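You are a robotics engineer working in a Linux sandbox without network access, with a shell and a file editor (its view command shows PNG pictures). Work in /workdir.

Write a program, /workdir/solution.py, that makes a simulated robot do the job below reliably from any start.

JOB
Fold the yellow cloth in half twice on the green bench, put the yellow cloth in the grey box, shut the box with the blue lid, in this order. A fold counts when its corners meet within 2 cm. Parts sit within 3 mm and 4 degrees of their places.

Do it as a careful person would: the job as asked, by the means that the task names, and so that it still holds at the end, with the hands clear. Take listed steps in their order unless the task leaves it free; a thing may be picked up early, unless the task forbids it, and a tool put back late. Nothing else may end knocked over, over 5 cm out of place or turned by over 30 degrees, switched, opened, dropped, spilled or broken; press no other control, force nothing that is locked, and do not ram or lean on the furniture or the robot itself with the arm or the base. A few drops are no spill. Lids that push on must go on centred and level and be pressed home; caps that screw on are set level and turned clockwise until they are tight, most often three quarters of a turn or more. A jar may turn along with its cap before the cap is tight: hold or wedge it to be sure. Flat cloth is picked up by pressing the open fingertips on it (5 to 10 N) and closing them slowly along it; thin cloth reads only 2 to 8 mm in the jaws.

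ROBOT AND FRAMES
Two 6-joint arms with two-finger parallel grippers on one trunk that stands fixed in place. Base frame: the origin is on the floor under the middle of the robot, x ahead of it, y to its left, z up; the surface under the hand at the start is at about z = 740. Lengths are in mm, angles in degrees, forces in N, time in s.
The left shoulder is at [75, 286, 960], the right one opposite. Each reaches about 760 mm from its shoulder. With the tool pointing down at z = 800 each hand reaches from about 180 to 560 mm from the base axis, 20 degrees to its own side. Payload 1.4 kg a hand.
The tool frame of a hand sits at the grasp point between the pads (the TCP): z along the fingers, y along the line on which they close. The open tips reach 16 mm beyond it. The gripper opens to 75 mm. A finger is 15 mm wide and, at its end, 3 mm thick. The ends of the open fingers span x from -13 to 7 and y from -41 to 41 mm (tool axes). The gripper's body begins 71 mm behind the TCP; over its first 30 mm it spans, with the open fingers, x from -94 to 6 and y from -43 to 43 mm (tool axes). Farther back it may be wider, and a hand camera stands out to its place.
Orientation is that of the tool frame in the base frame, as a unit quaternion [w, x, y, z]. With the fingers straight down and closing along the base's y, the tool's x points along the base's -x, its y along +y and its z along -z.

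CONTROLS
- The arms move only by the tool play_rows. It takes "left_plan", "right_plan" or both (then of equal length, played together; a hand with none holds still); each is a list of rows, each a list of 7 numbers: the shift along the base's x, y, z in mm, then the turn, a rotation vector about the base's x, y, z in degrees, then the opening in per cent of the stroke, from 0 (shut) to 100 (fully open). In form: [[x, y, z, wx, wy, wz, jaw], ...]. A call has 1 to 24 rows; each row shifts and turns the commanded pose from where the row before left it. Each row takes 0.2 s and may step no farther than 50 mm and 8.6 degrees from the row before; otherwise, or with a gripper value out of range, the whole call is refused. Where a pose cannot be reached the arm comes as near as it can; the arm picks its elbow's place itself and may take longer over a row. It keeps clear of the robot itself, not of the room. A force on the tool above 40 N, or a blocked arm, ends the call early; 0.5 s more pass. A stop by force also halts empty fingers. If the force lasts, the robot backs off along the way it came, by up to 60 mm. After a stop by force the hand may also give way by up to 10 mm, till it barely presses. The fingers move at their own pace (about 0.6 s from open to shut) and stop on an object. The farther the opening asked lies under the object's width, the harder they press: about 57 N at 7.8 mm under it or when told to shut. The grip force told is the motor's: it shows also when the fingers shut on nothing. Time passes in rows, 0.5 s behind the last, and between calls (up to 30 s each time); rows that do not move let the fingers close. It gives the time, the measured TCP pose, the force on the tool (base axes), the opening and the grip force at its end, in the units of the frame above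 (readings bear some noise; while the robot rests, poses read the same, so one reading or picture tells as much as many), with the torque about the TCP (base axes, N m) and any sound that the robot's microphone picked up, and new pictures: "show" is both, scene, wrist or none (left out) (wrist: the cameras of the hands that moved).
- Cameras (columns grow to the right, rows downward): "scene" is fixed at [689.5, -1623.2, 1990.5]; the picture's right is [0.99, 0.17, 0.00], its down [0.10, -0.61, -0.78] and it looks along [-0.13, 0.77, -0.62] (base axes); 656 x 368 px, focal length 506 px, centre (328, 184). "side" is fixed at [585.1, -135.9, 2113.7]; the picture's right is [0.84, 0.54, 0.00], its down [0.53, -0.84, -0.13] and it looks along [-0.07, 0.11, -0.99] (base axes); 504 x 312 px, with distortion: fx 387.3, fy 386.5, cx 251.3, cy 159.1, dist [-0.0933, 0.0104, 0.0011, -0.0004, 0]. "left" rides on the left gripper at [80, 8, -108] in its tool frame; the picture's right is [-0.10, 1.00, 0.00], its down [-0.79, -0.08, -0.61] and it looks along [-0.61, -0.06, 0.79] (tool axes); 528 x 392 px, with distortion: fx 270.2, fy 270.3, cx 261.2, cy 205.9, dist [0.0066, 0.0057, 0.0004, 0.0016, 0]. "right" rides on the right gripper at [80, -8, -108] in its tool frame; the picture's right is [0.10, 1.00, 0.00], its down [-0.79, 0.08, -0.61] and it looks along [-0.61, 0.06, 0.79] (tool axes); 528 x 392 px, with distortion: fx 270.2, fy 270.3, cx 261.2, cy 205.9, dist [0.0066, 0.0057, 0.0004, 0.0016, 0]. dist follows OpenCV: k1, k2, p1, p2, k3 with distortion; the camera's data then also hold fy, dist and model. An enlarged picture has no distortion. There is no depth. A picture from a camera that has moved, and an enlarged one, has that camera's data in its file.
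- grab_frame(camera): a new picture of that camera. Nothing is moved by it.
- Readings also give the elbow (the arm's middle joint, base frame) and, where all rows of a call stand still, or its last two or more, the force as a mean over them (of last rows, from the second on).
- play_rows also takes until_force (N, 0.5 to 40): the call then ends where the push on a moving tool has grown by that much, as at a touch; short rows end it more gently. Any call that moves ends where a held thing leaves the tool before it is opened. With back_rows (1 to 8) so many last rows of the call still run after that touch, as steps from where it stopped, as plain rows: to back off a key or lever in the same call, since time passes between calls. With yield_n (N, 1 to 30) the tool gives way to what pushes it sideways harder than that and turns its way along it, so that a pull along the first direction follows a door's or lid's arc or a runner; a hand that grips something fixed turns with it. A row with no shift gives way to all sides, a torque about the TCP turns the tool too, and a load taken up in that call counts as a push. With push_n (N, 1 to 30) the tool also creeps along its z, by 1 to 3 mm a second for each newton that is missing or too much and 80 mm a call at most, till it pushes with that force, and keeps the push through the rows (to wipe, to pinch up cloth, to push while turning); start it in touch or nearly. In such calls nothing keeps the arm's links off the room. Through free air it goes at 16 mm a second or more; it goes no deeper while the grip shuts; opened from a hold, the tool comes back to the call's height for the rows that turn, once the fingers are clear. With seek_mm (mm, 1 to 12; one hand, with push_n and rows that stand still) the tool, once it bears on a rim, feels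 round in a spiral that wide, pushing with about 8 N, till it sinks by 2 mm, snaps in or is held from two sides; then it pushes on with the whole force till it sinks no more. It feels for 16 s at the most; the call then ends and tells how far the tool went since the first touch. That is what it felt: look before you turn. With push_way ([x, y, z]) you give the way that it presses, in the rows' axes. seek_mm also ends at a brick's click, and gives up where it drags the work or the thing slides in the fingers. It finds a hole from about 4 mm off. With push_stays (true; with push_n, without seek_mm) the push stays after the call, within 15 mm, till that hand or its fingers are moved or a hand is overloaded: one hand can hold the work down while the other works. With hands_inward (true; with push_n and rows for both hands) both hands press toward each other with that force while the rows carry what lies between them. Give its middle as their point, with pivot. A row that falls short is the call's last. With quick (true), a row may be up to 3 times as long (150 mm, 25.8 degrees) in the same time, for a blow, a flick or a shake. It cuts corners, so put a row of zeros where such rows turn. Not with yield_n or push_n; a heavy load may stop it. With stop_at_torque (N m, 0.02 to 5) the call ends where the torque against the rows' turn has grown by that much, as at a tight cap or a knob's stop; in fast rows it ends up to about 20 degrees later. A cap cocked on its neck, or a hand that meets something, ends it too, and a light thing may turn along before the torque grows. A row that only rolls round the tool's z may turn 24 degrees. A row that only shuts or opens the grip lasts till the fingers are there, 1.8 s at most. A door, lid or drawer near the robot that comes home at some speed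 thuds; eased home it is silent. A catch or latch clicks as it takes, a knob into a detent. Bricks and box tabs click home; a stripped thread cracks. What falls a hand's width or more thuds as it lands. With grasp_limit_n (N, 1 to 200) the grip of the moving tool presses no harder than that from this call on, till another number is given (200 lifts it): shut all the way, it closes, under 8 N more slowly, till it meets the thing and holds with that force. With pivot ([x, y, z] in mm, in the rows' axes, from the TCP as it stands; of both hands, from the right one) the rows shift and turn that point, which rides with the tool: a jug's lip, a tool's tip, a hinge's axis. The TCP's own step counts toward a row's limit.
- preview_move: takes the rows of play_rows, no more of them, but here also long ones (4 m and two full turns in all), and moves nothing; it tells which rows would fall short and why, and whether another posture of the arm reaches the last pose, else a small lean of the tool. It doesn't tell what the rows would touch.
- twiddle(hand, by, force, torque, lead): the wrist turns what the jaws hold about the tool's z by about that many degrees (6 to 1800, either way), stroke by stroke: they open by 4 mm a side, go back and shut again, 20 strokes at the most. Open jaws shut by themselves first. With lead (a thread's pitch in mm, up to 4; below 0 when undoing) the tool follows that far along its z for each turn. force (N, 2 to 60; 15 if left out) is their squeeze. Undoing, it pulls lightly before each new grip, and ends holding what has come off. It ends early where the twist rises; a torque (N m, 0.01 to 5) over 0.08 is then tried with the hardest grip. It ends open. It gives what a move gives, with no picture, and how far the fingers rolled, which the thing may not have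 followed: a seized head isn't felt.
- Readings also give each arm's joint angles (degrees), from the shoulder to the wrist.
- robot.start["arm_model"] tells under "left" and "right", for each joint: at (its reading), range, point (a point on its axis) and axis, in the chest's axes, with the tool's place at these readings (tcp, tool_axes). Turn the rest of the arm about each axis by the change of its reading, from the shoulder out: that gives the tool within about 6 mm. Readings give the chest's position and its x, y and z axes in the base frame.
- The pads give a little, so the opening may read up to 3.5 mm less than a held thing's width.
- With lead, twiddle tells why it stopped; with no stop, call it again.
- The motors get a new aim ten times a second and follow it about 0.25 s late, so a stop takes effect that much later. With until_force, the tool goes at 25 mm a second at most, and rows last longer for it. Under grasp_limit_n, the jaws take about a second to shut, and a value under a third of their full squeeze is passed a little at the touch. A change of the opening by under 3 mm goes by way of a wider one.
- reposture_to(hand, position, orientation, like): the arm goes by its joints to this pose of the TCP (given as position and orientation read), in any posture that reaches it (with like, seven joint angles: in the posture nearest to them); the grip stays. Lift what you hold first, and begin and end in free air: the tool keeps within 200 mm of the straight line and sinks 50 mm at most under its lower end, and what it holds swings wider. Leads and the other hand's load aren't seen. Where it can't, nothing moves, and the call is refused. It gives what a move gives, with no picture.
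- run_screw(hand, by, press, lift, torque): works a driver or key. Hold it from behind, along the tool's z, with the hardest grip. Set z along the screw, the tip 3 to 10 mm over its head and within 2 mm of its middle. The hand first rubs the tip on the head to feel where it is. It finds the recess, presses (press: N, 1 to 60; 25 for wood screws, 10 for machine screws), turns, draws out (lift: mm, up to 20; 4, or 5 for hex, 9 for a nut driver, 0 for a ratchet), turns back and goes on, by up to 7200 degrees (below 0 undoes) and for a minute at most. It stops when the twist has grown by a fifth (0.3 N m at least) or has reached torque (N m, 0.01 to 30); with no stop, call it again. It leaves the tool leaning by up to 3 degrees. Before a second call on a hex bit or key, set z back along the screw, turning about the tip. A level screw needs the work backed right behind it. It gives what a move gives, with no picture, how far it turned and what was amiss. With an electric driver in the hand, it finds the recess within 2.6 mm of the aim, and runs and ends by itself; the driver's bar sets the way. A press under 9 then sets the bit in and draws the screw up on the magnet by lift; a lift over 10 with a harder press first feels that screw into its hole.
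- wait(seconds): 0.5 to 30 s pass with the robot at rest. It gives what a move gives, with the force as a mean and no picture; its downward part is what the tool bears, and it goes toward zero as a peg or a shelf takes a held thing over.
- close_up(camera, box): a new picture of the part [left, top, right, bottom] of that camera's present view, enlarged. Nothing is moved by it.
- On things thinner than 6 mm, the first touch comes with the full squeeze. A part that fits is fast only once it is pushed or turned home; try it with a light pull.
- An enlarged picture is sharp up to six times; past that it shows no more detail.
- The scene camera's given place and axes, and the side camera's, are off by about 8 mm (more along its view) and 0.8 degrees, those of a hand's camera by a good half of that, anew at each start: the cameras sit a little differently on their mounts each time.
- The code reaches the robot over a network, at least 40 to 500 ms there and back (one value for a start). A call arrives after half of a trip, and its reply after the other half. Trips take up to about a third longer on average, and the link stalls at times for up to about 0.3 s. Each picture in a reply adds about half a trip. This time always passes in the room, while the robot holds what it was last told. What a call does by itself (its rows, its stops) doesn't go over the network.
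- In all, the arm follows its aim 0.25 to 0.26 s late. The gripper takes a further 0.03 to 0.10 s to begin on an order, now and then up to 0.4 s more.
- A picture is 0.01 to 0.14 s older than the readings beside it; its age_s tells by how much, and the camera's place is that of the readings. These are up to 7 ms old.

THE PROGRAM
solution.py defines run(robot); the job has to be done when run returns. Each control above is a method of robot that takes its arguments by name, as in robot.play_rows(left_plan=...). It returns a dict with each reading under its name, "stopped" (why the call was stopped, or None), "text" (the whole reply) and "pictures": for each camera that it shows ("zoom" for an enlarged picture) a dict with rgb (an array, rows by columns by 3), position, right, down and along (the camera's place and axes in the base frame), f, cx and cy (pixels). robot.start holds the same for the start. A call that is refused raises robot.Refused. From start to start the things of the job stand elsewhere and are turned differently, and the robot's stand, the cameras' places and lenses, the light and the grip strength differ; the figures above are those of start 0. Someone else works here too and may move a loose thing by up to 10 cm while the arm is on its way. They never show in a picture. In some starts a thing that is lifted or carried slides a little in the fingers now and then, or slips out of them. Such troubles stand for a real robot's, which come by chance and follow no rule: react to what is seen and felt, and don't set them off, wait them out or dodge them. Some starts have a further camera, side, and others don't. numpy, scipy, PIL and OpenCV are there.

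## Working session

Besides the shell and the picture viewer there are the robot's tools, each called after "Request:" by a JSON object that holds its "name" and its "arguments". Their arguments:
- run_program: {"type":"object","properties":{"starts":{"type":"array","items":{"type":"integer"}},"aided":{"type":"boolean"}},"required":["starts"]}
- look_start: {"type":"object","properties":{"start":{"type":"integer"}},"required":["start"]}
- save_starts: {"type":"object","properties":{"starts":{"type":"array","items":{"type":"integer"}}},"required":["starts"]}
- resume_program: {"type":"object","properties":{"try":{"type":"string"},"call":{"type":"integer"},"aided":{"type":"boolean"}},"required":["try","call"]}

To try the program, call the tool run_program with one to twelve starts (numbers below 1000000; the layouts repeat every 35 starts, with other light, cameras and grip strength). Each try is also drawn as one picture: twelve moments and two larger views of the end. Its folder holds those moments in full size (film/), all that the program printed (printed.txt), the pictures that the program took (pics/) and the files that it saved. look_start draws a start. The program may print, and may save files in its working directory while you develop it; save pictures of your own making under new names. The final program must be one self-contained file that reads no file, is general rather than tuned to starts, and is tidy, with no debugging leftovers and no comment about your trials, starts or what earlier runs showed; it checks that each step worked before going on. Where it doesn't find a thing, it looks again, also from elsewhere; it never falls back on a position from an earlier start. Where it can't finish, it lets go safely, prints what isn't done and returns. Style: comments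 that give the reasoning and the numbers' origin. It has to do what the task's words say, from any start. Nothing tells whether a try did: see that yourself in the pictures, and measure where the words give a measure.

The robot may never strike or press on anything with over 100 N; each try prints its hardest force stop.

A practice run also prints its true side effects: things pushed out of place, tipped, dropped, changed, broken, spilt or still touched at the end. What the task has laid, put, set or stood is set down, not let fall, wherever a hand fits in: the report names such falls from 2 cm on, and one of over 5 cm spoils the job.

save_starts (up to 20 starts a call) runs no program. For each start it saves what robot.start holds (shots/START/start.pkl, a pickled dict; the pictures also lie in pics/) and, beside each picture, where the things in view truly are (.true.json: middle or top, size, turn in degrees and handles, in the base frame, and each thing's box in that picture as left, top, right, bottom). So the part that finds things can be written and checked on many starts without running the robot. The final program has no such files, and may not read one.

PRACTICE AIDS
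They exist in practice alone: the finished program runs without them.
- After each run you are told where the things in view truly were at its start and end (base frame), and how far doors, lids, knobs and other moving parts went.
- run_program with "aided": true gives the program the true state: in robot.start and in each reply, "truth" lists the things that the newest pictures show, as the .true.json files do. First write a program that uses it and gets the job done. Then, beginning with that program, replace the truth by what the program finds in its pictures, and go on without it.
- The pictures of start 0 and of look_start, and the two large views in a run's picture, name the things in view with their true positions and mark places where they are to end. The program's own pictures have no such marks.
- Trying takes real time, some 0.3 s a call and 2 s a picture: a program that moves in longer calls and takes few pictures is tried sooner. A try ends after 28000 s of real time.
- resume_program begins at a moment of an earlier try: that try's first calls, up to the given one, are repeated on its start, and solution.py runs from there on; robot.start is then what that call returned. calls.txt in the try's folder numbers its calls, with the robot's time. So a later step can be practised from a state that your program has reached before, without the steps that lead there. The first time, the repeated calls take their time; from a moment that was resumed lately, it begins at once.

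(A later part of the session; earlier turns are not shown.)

View /workdir/dev/all_scene.png

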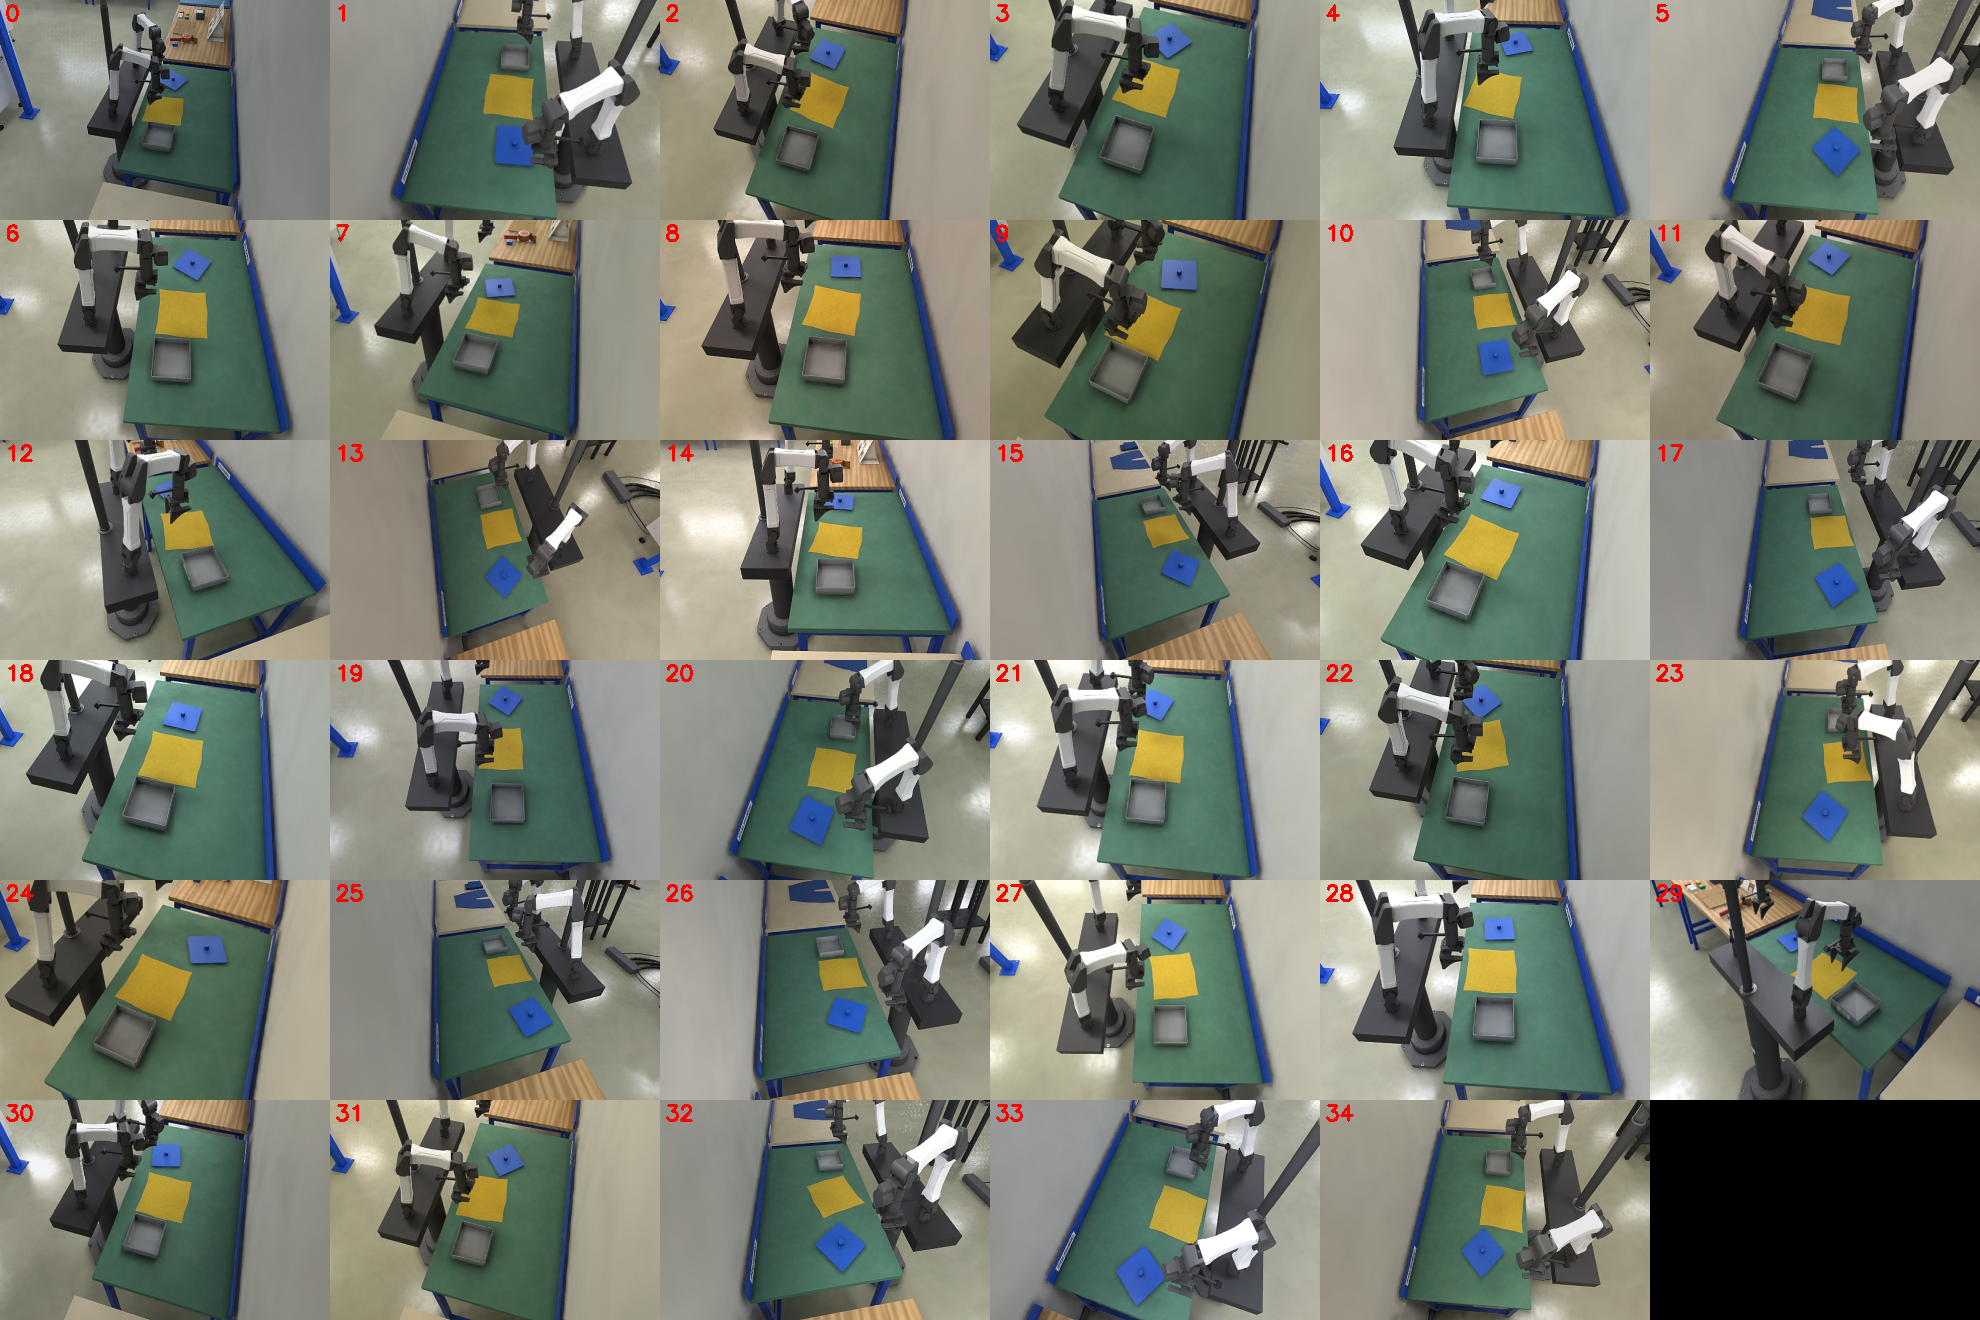

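View /workdir/dev/all_left.png

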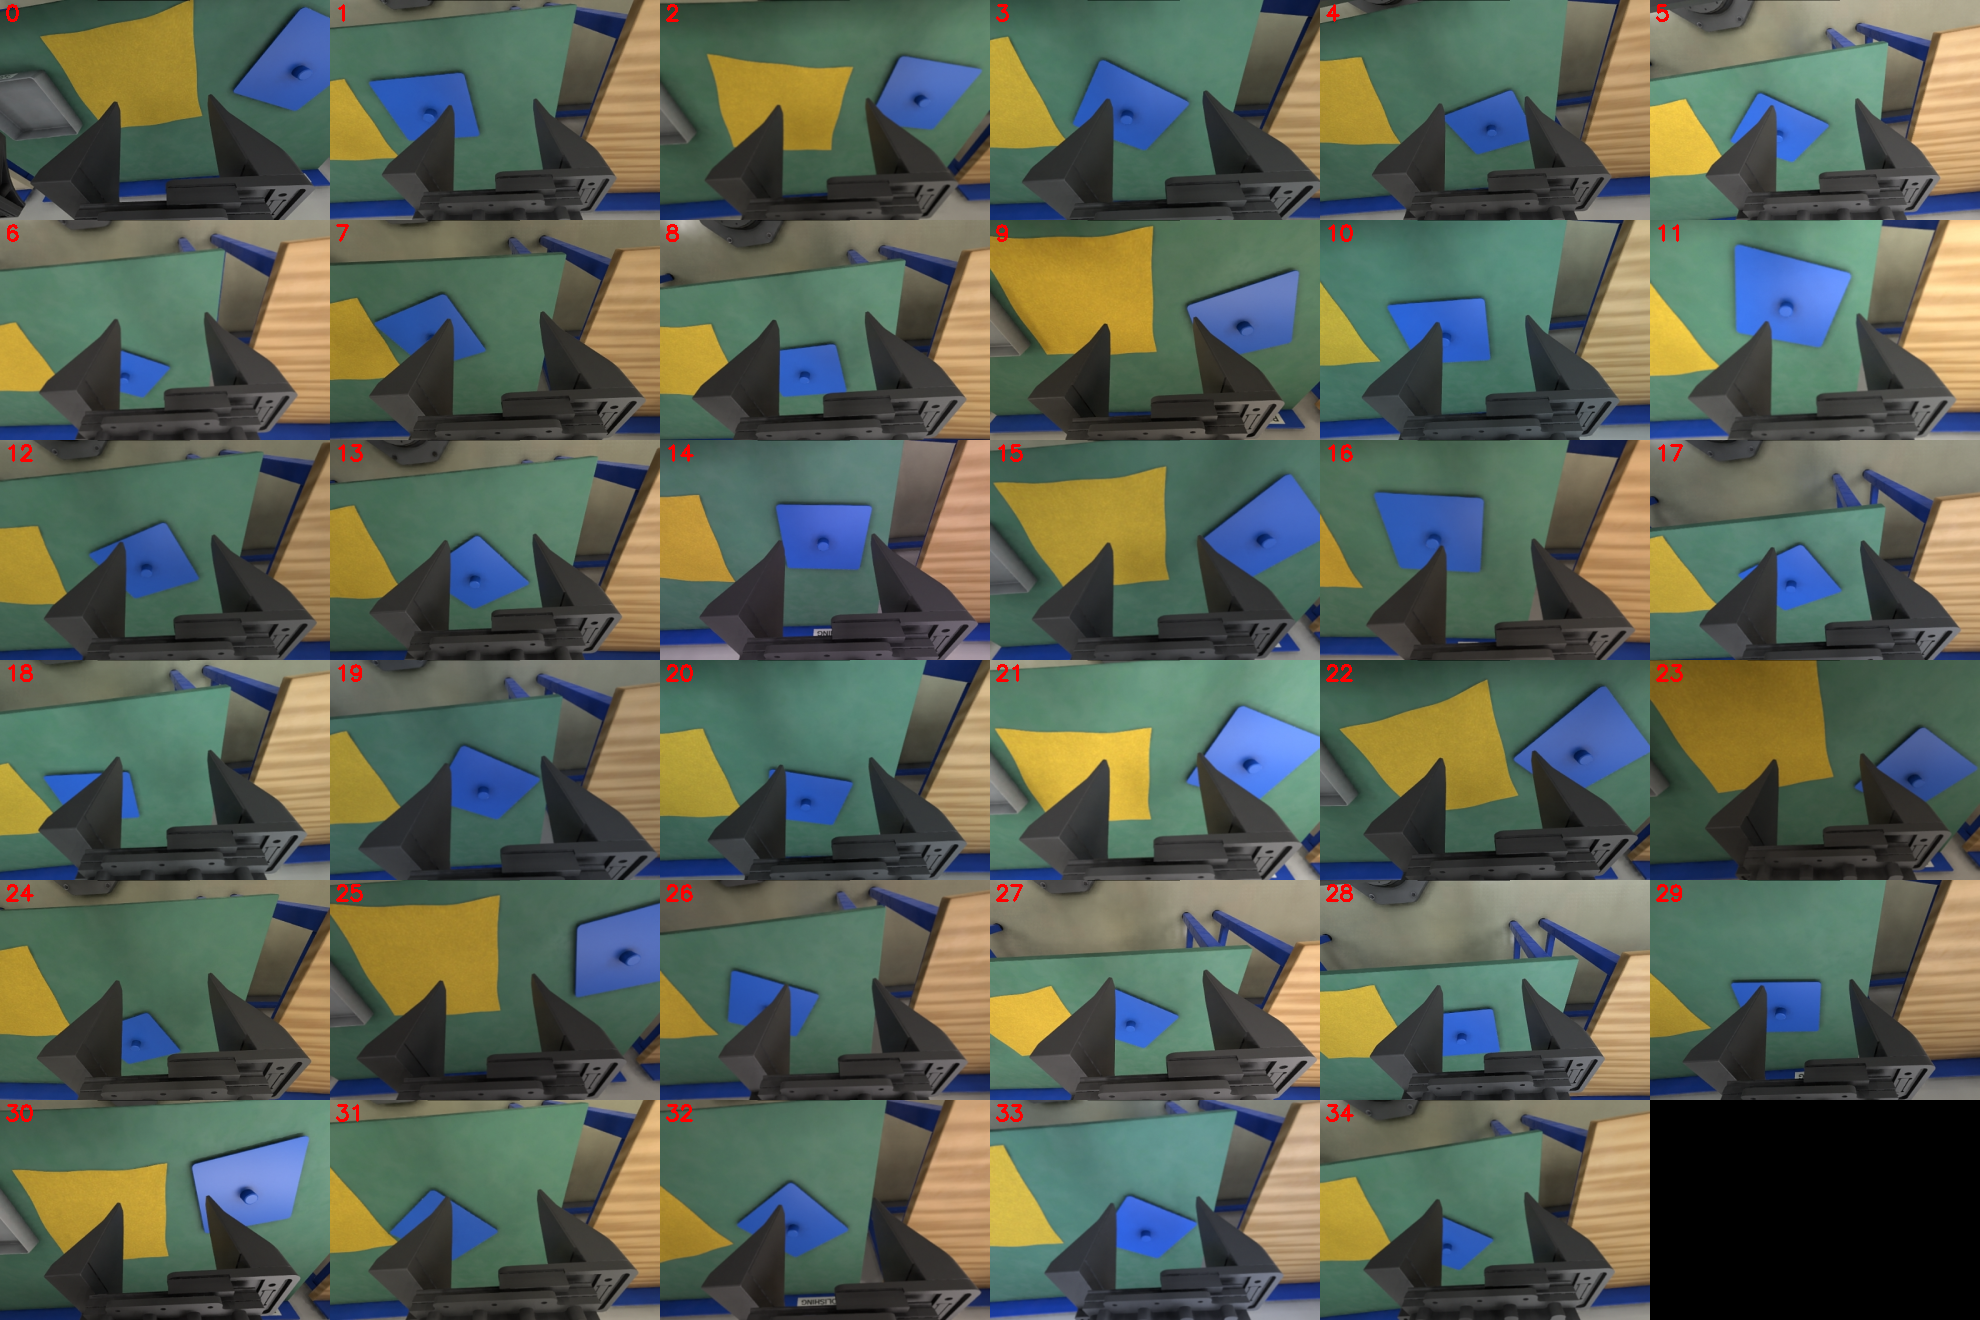

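View /workdir/dev/all_side.png

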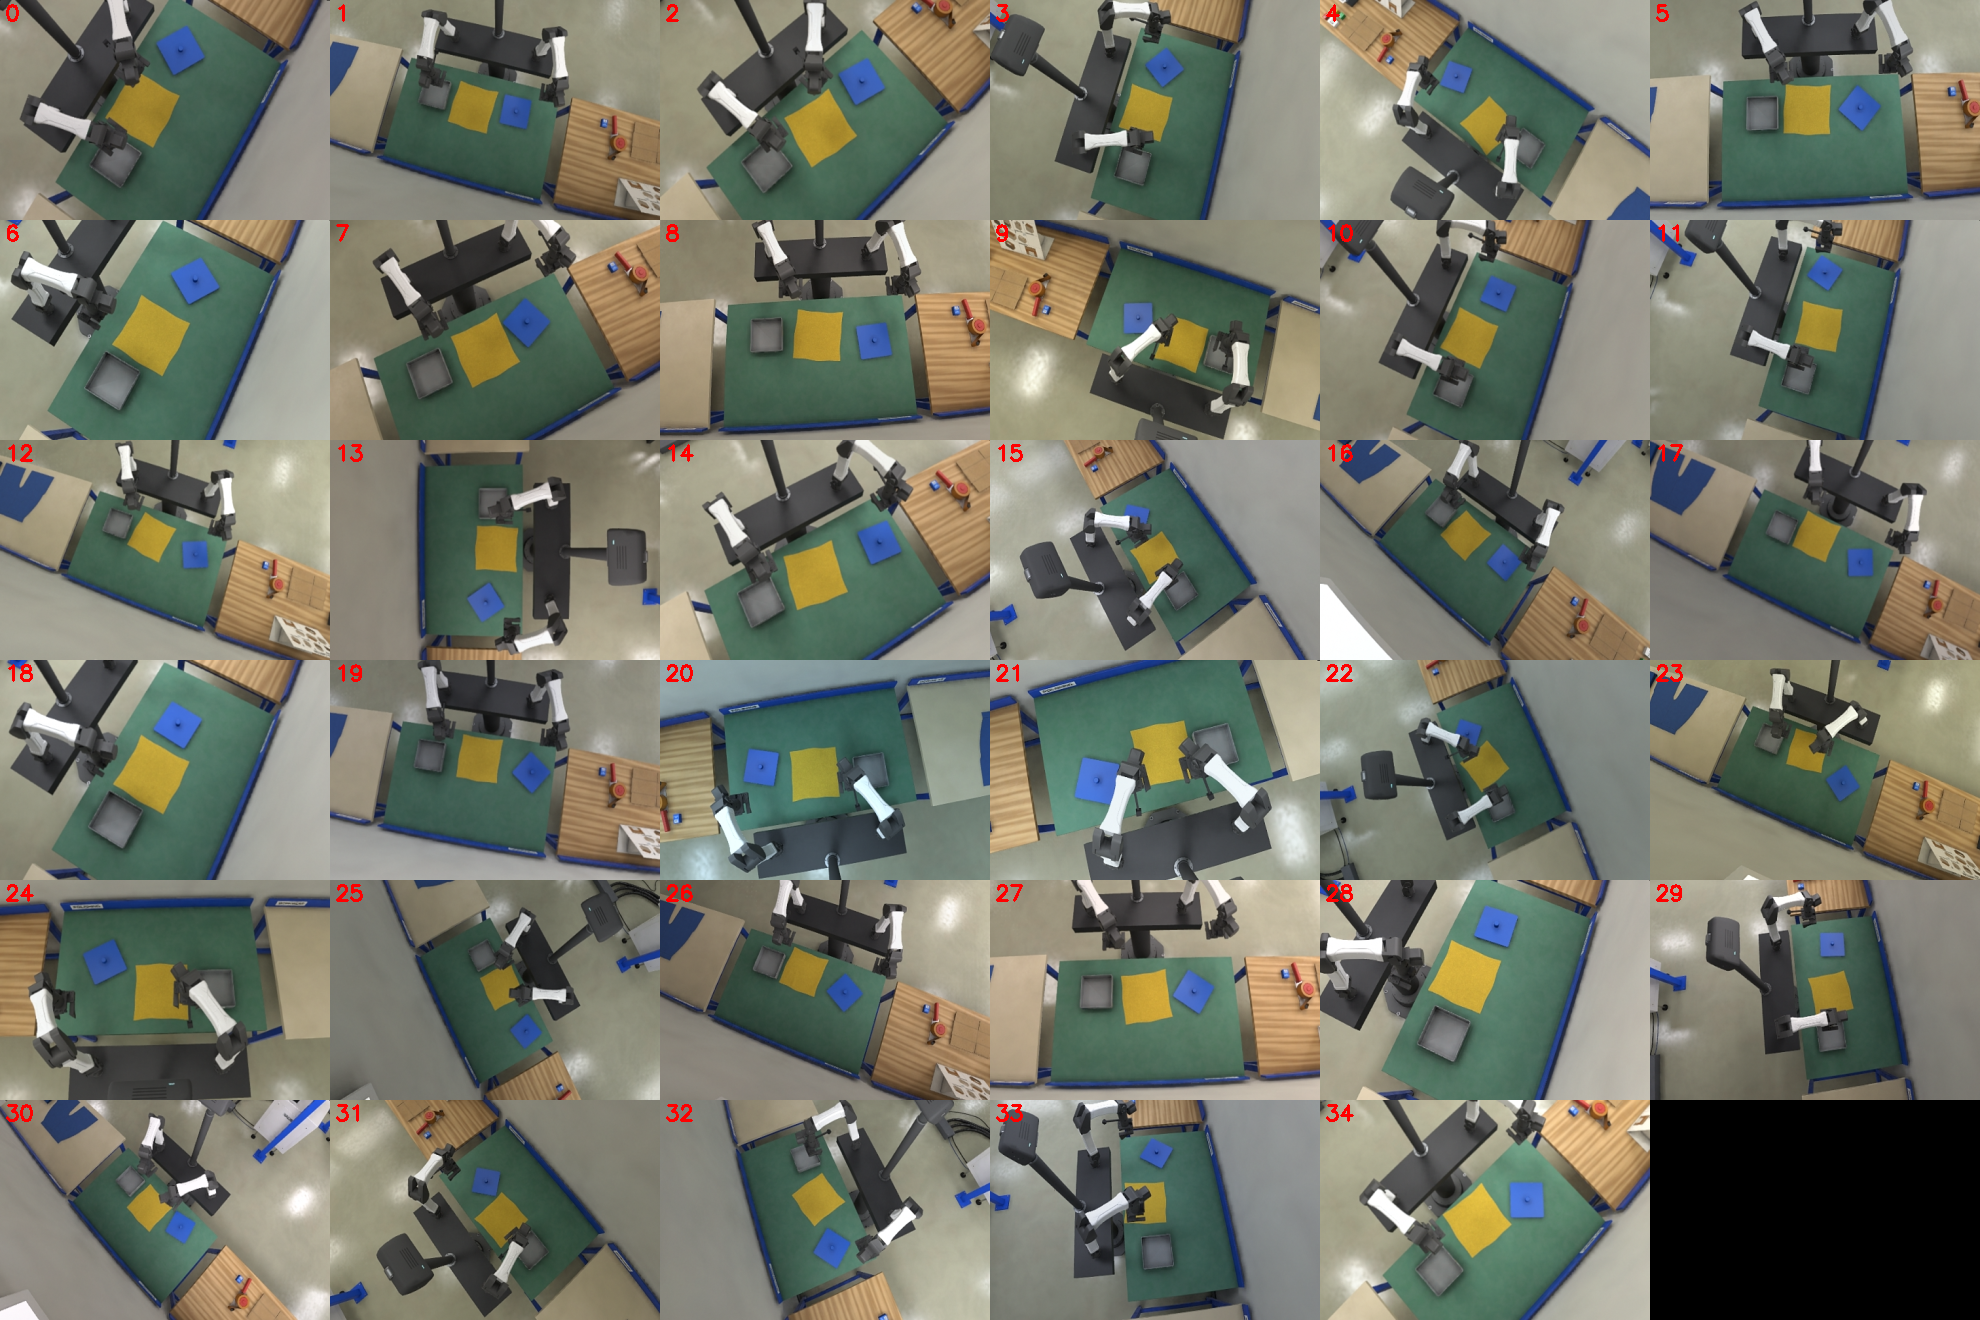

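View /workdir/dev/all_right.png

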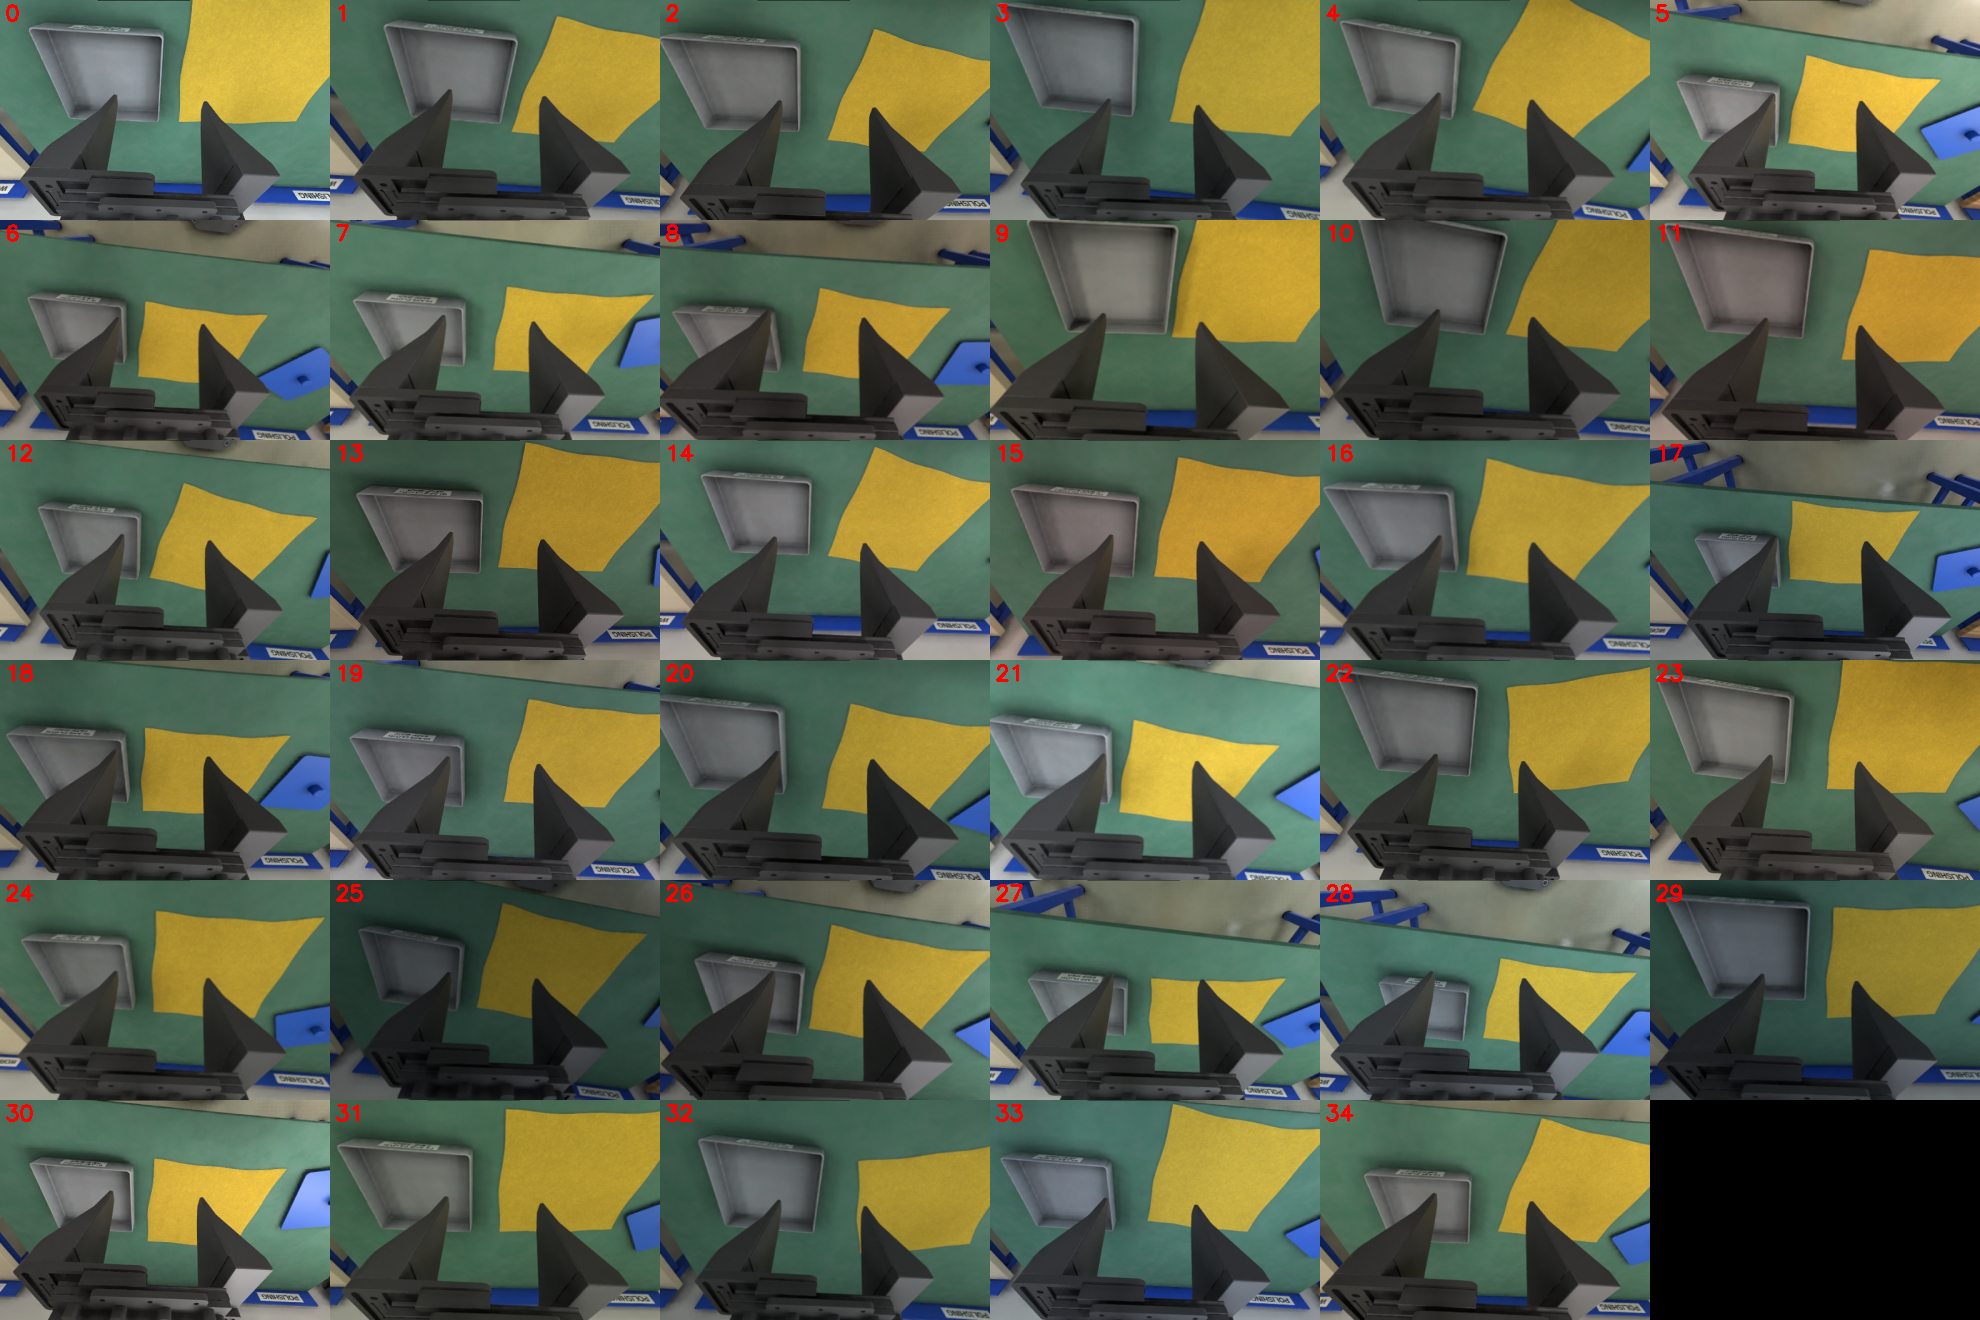

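```bash
cd /workdir; cat > dev/cams.py <<'E'
import json,pickle,numpy as np,sys,glob
from scipy.spatial.transform import Rotation as R
np.set_printoptions(precision=3,suppress=True,linewidth=200)
for i in range(35):
    s=pickle.load(open(f'shots/{i}/start.pkl','rb'))
    out=[]
    for h in ['left','right']:
        q=s[h+'_orientation']; Rm=R.from_quat([*q[1:],q[0]]).as_matrix(); p=s['pictures'][h]
        out+= [np.round(Rm.T@(p['position']-s[h+'_position']),1), Rm.T@p['along'],p['f'],p['cx'],p['cy']]
    print(i,*out)
for i in range(35):
    s=pickle.load(open(f'shots/{i}/start.pkl','rb'))
    print(i,[(c,p['position'],p['f'],p['rgb'].shape,p.get('dist')) for c,p in s['pictures'].items() if c in('scene','side')])
E
python3 dev/cams.py
```

```text
0 [  79.7    7.2 -108.5] [-0.61 -0.06  0.79] 270.2 261.2 205.9 [  79.3   -7.9 -107.4] [-0.611  0.06   0.79 ] 270.2 261.2 205.9
1 [  77.9    7.  -107. ] [-0.608 -0.056  0.792] 270.2 261.2 205.9 [  79.6   -7.2 -107.9] [-0.608  0.061  0.791] 270.2 261.2 205.9
2 [  80.2    7.9 -108.4] [-0.611 -0.06   0.79 ] 270.2 261.2 205.9 [  80.    -7.9 -107.6] [-0.612  0.058  0.789] 270.2 261.2 205.9
3 [  78.8    8.1 -108.6] [-0.608 -0.057  0.792] 270.2 261.2 205.9 [  79.3   -7.1 -107.8] [-0.609  0.061  0.791] 270.2 261.2 205.9
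4 [  80.8    7.4 -108.4] [-0.609 -0.058  0.791] 270.2 261.2 205.9 [  79.6   -8.2 -107.9] [-0.608  0.06   0.792] 270.2 261.2 205.9
5 [  80.3    7.8 -108. ] [-0.61  -0.059  0.79 ] 270.2 261.2 205.9 [  79.9   -7.9 -107.7] [-0.61   0.061  0.79 ] 270.2 261.2 205.9
6 [  80.1    8.2 -108.5] [-0.608 -0.06   0.792] 270.2 261.2 205.9 [  79.8   -8.1 -107.8] [-0.608  0.059  0.791] 270.2 261.2 205.9
7 [  80.5    7.6 -108.4] [-0.61  -0.059  0.791] 270.2 261.2 205.9 [  79.9   -8.1 -107.9] [-0.609  0.06   0.791] 270.2 261.2 205.9
8 [  79.5    8.4 -108.3] [-0.609 -0.059  0.791] 270.2 261.2 205.9 [  80.3   -7.4 -107.7] [-0.609  0.06   0.791] 270.2 261.2 205.9
9 [  78.8    8.  -108.6] [-0.608 -0.06   0.791] 270.2 261.2 205.9 [  80.    -7.5 -107.7] [-0.608  0.06   0.792] 270.2 261.2 205.9
10 [  78.8    7.6 -108.4] [-0.61 -0.06  0.79] 270.2 261.2 205.9 [  79.8   -7.3 -107.5] [-0.61   0.059  0.79 ] 270.2 261.2 205.9
11 [  79.2    8.2 -108.4] [-0.609 -0.059  0.791] 270.2 261.2 205.9 [  79.7   -7.3 -107.6] [-0.61   0.061  0.79 ] 270.2 261.2 205.9
12 [  79.     7.7 -108.5] [-0.61  -0.058  0.791] 270.2 261.2 205.9 [  79.7   -7.2 -107.5] [-0.609  0.06   0.791] 270.2 261.2 205.9
13 [  80.1    8.8 -108.7] [-0.609 -0.059  0.791] 270.2 261.2 205.9 [  80.4   -8.  -107.5] [-0.61  0.06  0.79] 270.2 261.2 205.9
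14 [  80.5    8.2 -108.6] [-0.608 -0.06   0.792] 270.2 261.2 205.9 [  80.1   -7.9 -107.8] [-0.609  0.059  0.791] 270.2 261.2 205.9
15 [  80.3    6.9 -108.4] [-0.61  -0.059  0.79 ] 270.2 261.2 205.9 [  79.4   -8.1 -107.3] [-0.609  0.059  0.791] 270.2 261.2 205.9
16 [  79.     7.3 -108.4] [-0.607 -0.059  0.792] 270.2 261.2 205.9 [  79.7   -7.3 -107.4] [-0.608  0.06   0.792] 270.2 261.2 205.9
17 [  79.2    7.4 -108.2] [-0.611 -0.061  0.789] 270.2 261.2 205.9 [  79.4   -7.1 -107.9] [-0.61   0.058  0.79 ] 270.2 261.2 205.9
18 [  80.7    7.7 -108.6] [-0.608 -0.06   0.792] 270.2 261.2 205.9 [  80.2   -8.1 -107.8] [-0.609  0.059  0.791] 270.2 261.2 205.9
19 [  79.5    6.9 -108.7] [-0.608 -0.06   0.792] 270.2 261.2 205.9 [  79.4   -7.7 -108. ] [-0.608  0.059  0.791] 270.2 261.2 205.9
20 [  79.6    8.5 -108.7] [-0.609 -0.058  0.791] 270.2 261.2 205.9 [  80.1   -7.3 -107.6] [-0.609  0.06   0.791] 270.2 261.2 205.9
21 [  80.6    7.5 -108.7] [-0.608 -0.061  0.792] 270.2 261.2 205.9 [  80.1   -8.1 -107.7] [-0.609  0.059  0.791] 270.2 261.2 205.9
22 [  80.5    7.6 -108.4] [-0.61  -0.059  0.79 ] 270.2 261.2 205.9 [  79.9   -8.2 -107.7] [-0.61  0.06  0.79] 270.2 261.2 205.9
23 [  80.6    7.2 -108.3] [-0.609 -0.059  0.791] 270.2 261.2 205.9 [  79.6   -8.3 -107.6] [-0.608  0.06   0.791] 270.2 261.2 205.9
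24 [  79.8    7.2 -108.4] [-0.609 -0.061  0.791] 270.2 261.2 205.9 [  79.5   -7.6 -107.7] [-0.61   0.058  0.791] 270.2 261.2 205.9
25 [  79.3    8.7 -108.6] [-0.607 -0.06   0.792] 270.2 261.2 205.9 [  80.    -7.4 -107.6] [-0.607  0.058  0.793] 270.2 261.2 205.9
26 [  79.1    7.5 -108.6] [-0.609 -0.061  0.791] 270.2 261.2 205.9 [  79.5   -7.7 -107.9] [-0.61   0.059  0.79 ] 270.2 261.2 205.9
27 [  80.     8.1 -108.3] [-0.609 -0.058  0.791] 270.2 261.2 205.9 [  80.    -7.5 -107.6] [-0.609  0.059  0.791] 270.2 261.2 205.9
28 [  80.6    7.4 -108.5] [-0.609 -0.061  0.791] 270.2 261.2 205.9 [  79.6   -8.7 -107.7] [-0.609  0.059  0.791] 270.2 261.2 205.9
29 [  78.5    7.5 -108.7] [-0.608 -0.06   0.792] 270.2 261.2 205.9 [  79.    -7.3 -107.8] [-0.608  0.059  0.792] 270.2 261.2 205.9
30 [  81.1    7.9 -108.6] [-0.611 -0.059  0.79 ] 270.2 261.2 205.9 [  79.9   -8.5 -107.8] [-0.61   0.061  0.79 ] 270.2 261.2 205.9
31 [  80.7    8.3 -108.2] [-0.608 -0.061  0.791] 270.2 261.2 205.9 [  79.7   -8.3 -107.7] [-0.608  0.06   0.792] 270.2 261.2 205.9
32 [  78.9    7.1 -108.4] [-0.61  -0.061  0.79 ] 270.2 261.2 205.9 [  79.3   -7.9 -107.5] [-0.61  0.06  0.79] 270.2 261.2 205.9
33 [  79.9    8.4 -108.1] [-0.61  -0.058  0.79 ] 270.2 261.2 205.9 [  80.2   -7.7 -107.9] [-0.609  0.06   0.791] 270.2 261.2 205.9
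34 [  79.7    7.4 -108.5] [-0.608 -0.06   0.791] 270.2 261.2 205.9 [  79.4   -8.3 -108. ] [-0.609  0.06   0.791] 270.2 261.2 205.9
0 [('scene', array([  689.5, -1623.2,  1990.5]), 505.5, (368, 656, 3), None), ('side', array([ 585.1, -135.9, 2113.7]), 387.3, (312, 504, 3), array([-0.093,  0.01 ,  0.001, -0.   ,  0.   ]))]
1 [('scene', array([ 486.3,  848.8, 1726.9]), 406.7, (368, 656, 3), None), ('side', array([ 676.6,  152.1, 2097.9]), 282.5, (312, 504, 3), array([-0.093,  0.01 ,  0.001, -0.   ,  0.   ]))]
2 [('scene', array([  722.2, -1017.7,  2110.9]), 505.5, (368, 656, 3), None), ('side', array([ 642.1, -153.1, 2108.5]), 373.8, (312, 504, 3), array([-0.093,  0.01 ,  0.001, -0.   ,  0.   ]))]
3 [('scene', array([ 675.4, -821.1, 1778.4]), 477.0, (368, 656, 3), None), ('side', array([ 510.6, -174.1, 2115.1]), 302.2, (312, 504, 3), array([-0.093,  0.01 ,  0.001, -0.   ,  0.   ]))]
4 [('scene', array([ 394.4, -925.3, 1697.4]), 421.9, (368, 656, 3), None), ('side', array([ 206.6,  -81.2, 2102.3]), 275.7, (312, 504, 3), array([-0.093,  0.01 ,  0.001, -0.   ,  0.   ]))]
5 [('scene', array([ 557.9,  929.7, 1692.9]), 370.7, (368, 656, 3), None), ('side', array([ 700.6,   14.2, 2119.5]), 325.4, (312, 504, 3), array([-0.093,  0.01 ,  0.001, -0.   ,  0.   ]))]
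6 [('scene', array([ 491.9, -948.1, 1777.7]), 417.1, (368, 656, 3), None), ('side', array([ 791.9, -454.7, 2048.8]), 391.4, (312, 504, 3), array([-0.093,  0.01 ,  0.001, -0.   ,  0.   ]))]
7 [('scene', array([  854.3, -1335. ,  1747.5]), 505.5, (368, 656, 3), None), ('side', array([ 761.2,  -98.1, 2108.7]), 366.9, (312, 504, 3), array([-0.093,  0.01 ,  0.001, -0.   ,  0.   ]))]
8 [('scene', array([ 571.1, -989.7, 1680.3]), 435.9, (368, 656, 3), None), ('side', array([ 814.2,  -28.3, 2099.1]), 325.7, (312, 504, 3), array([-0.093,  0.01 ,  0.001, -0.   ,  0.   ]))]
9 [('scene', array([ 781.3, -768.1, 1792.5]), 505.5, (368, 656, 3), None), ('side', array([ 163. ,   86.1, 2091.8]), 297.1, (312, 504, 3), array([-0.093,  0.01 ,  0.001, -0.   ,  0.   ]))]
10 [('scene', array([ 647. ,  821. , 1733.8]), 326.6, (368, 656, 3), None), ('side', array([ 588.5, -299.7, 2093.9]), 306.5, (312, 504, 3), array([-0.093,  0.01 ,  0.001, -0.   ,  0.   ]))]
11 [('scene', array([ 729.2, -891.6, 1787.9]), 479.8, (368, 656, 3), None), ('side', array([ 486.1, -338.9, 2102.6]), 284.8, (312, 504, 3), array([-0.093,  0.01 ,  0.001, -0.   ,  0.   ]))]
12 [('scene', array([  69.6, -900.8, 1604.3]), 382.6, (368, 656, 3), None), ('side', array([ 743.1,  198.5, 2087.4]), 251.4, (312, 504, 3), array([-0.093,  0.01 ,  0.001, -0.   ,  0.   ]))]
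13 [('scene', array([ 662.7,  692.7, 1897.4]), 304.9, (368, 656, 3), None), ('side', array([ 404.6,  -28.2, 2125.4]), 286.9, (312, 504, 3), array([-0.093,  0.01 ,  0.001, -0.   ,  0.   ]))]
14 [('scene', array([  388. , -1413.6,  1673. ]), 505.5, (368, 656, 3), None), ('side', array([ 708.2, -136.1, 2097.5]), 364.8, (312, 504, 3), array([-0.093,  0.01 ,  0.001, -0.   ,  0.   ]))]
15 [('scene', array([ 815.5,  960.3, 1582.8]), 315.8, (368, 656, 3), None), ('side', array([ 249.9, -260.6, 2074.4]), 258.3, (312, 504, 3), array([-0.093,  0.01 ,  0.001, -0.   ,  0.   ]))]
16 [('scene', array([ 742. , -984.2, 1687.9]), 489.4, (368, 656, 3), None), ('side', array([ 718.8,  294.4, 2028.5]), 250.6, (312, 504, 3), array([-0.093,  0.01 ,  0.001, -0.   ,  0.   ]))]
17 [('scene', array([ 738.7,  868.9, 1692.4]), 332.7, (368, 656, 3), None), ('side', array([ 679.7,  -18.4, 2125.6]), 258.8, (312, 504, 3), array([-0.093,  0.01 ,  0.001, -0.   ,  0.   ]))]
18 [('scene', array([ 740.5, -968.1, 1682.2]), 468.5, (368, 656, 3), None), ('side', array([ 795.8, -422.5, 2042.8]), 391.4, (312, 504, 3), array([-0.093,  0.01 ,  0.001, -0.   ,  0.   ]))]
19 [('scene', array([ 446. , -788.6, 1871.9]), 378.9, (368, 656, 3), None), ('side', array([ 677.6,  140.1, 2107. ]), 283.8, (312, 504, 3), array([-0.093,  0.01 ,  0.001, -0.   ,  0.   ]))]
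20 [('scene', array([ 426.5,  847.1, 1782.7]), 371.8, (368, 656, 3), None), ('side', array([ 261.8,   -3.3, 2114.9]), 326.0, (312, 504, 3), array([-0.093,  0.01 ,  0.001, -0.   ,  0.   ]))]
21 [('scene', array([ 535.3, -811. , 1816.5]), 417.7, (368, 656, 3), None), ('side', array([ 210.2,   75.3, 2092. ]), 388.8, (312, 504, 3), array([-0.093,  0.01 ,  0.001, -0.   ,  0.   ]))]
22 [('scene', array([ 553.9, -838. , 1830. ]), 436.1, (368, 656, 3), None), ('side', array([ 333.3, -207.7, 2112. ]), 244.6, (312, 504, 3), array([-0.093,  0.01 ,  0.001, -0.   ,  0.   ]))]
23 [('scene', array([ 535.8,  764.7, 1808.2]), 361.3, (368, 656, 3), None), ('side', array([ 723.5,  158.8, 2078.3]), 250.5, (312, 504, 3), array([-0.093,  0.01 ,  0.001, -0.   ,  0.   ]))]
24 [('scene', array([ 847.3, -862.7, 1692.2]), 505.5, (368, 656, 3), None), ('side', array([  57.6,  -28.1, 2045.7]), 368.0, (312, 504, 3), array([-0.093,  0.01 ,  0.001, -0.   ,  0.   ]))]
25 [('scene', array([ 787.6,  978.7, 1568.4]), 323.5, (368, 656, 3), None), ('side', array([ 540.2,   83.7, 2125.6]), 237.5, (312, 504, 3), array([-0.093,  0.01 ,  0.001, -0.   ,  0.   ]))]
26 [('scene', array([ 802.9, 1178.4, 1772.1]), 459.9, (368, 656, 3), None), ('side', array([ 799.3,  161.6, 2072. ]), 265.9, (312, 504, 3), array([-0.093,  0.01 ,  0.001, -0.   ,  0.   ]))]
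27 [('scene', array([ 462.9, -660.1, 1889.9]), 372.9, (368, 656, 3), None), ('side', array([ 906.4,   79.4, 2089. ]), 323.2, (312, 504, 3), array([-0.093,  0.01 ,  0.001, -0.   ,  0.   ]))]
28 [('scene', array([ 541.4, -872.6, 1700.4]), 421.6, (368, 656, 3), None), ('side', array([ 814.9, -391.4, 2024.9]), 391.4, (312, 504, 3), array([-0.093,  0.01 ,  0.001, -0.   ,  0.   ]))]
29 [('scene', array([ -478.4, -1011.4,  1722.3]), 505.5, (368, 656, 3), None), ('side', array([ 279.7, -336.4, 2081.7]), 262.0, (312, 504, 3), array([-0.093,  0.01 ,  0.001, -0.   ,  0.   ]))]
30 [('scene', array([  774.2, -1080.6,  2009.7]), 505.5, (368, 656, 3), None), ('side', array([ 617.5,  272.5, 2092. ]), 227.8, (312, 504, 3), array([-0.093,  0.01 ,  0.001, -0.   ,  0.   ]))]
31 [('scene', array([ 765.5, -977.6, 2105. ]), 505.5, (368, 656, 3), None), ('side', array([ 236.6, -152. , 2090.8]), 259.4, (312, 504, 3), array([-0.093,  0.01 ,  0.001, -0.   ,  0.   ]))]
32 [('scene', array([ 698.4,  898.4, 1570. ]), 356.4, (368, 656, 3), None), ('side', array([ 599.5,  373.5, 2026.5]), 260.9, (312, 504, 3), array([-0.093,  0.01 ,  0.001, -0.   ,  0.   ]))]
33 [('scene', array([ 353.4,  728.3, 1874.6]), 404.5, (368, 656, 3), None), ('side', array([ 414.9, -483.7, 2025.5]), 284.2, (312, 504, 3), array([-0.093,  0.01 ,  0.001, -0.   ,  0.   ]))]
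34 [('scene', array([ 540. ,  687.2, 1877.7]), 359.2, (368, 656, 3), None), ('side', array([ 603.4, -119.1, 2125.4]), 348.1, (312, 504, 3), array([-0.093,  0.01 ,  0.001, -0.   ,  0.   ]))]
```

```bash
cd /workdir; cat > solution.py <<'E'
import numpy as np, time
def run(robot):
    s=robot.start
    print([k for k in s]); print(s.get('truth'))
    def P(r,h='left'):
        print(r['time_s'],r[h+'_position'],r[h+'_orientation'],r[h+'_ft_force'],r[h+'_joint angles'],r['stopped'])
    r=robot.close_up(camera='scene',box=[230,10,400,200]); print(r['text'])
    print({k:(v if k!='rgb' else v.shape) for k,v in r['pictures']['zoom'].items()})
    r=robot.close_up(camera='left',box=[370,10,528,200]); print(r['text'])
    r=robot.close_up(camera='right',box=[150,20,280,120]); print(r['text'])
    r=robot.play_rows(left_plan=[[0,0,0,0,0,0,100]]*2); print(r['text'])
    for i in range(3):
        r=robot.play_rows(left_plan=[[0,0,0,0,0,0,100]]*2); P(r)
    r=robot.play_rows(left_plan=[[10,20,-10,0,0,0,100]]*10,show='both'); P(r)
    r=robot.wait(seconds=1); P(r)
    for i in range(3):
        r=robot.play_rows(left_plan=[[0,0,0,0,0,0,100]]*2); P(r)
    for i in range(6):
        r=robot.play_rows(left_plan=[[1,0,0,0,0,0,100]]); P(r)
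    for i in range(6):
        r=robot.play_rows(left_plan=[[-1,0,0,0,0,0,100]]); P(r)
    for i in range(4):
        r=robot.play_rows(left_plan=[[0,0,-3,0,0,0,100]]); P(r)
    for i in range(4):
        r=robot.play_rows(left_plan=[[0,0,3,0,0,0,100]]); P(r)
    r=robot.play_rows(left_plan=[[0,0,-10,0,0,0,100]]*10,show='both'); P(r)
    r=robot.preview_move(left_plan=[[50,0,0,0,0,0,100]]*8); print(r['text']); print([k for k in r])
    r=robot.play_rows(left_plan=[[0,0,0,0,0,0,0]]*3,show='wrist'); print(r['text'])
    r=robot.close_up(camera='left',box=[200,130,330,230]); print(r['text'])
    r=robot.grab_frame(camera='side'); print(r['text'],[k for k in r])
    r=robot.play_rows(left_plan=[[0,0,10,0,0,0,100]]*3,show='wrist'); P(r)
E
```

```text
(no output)
```

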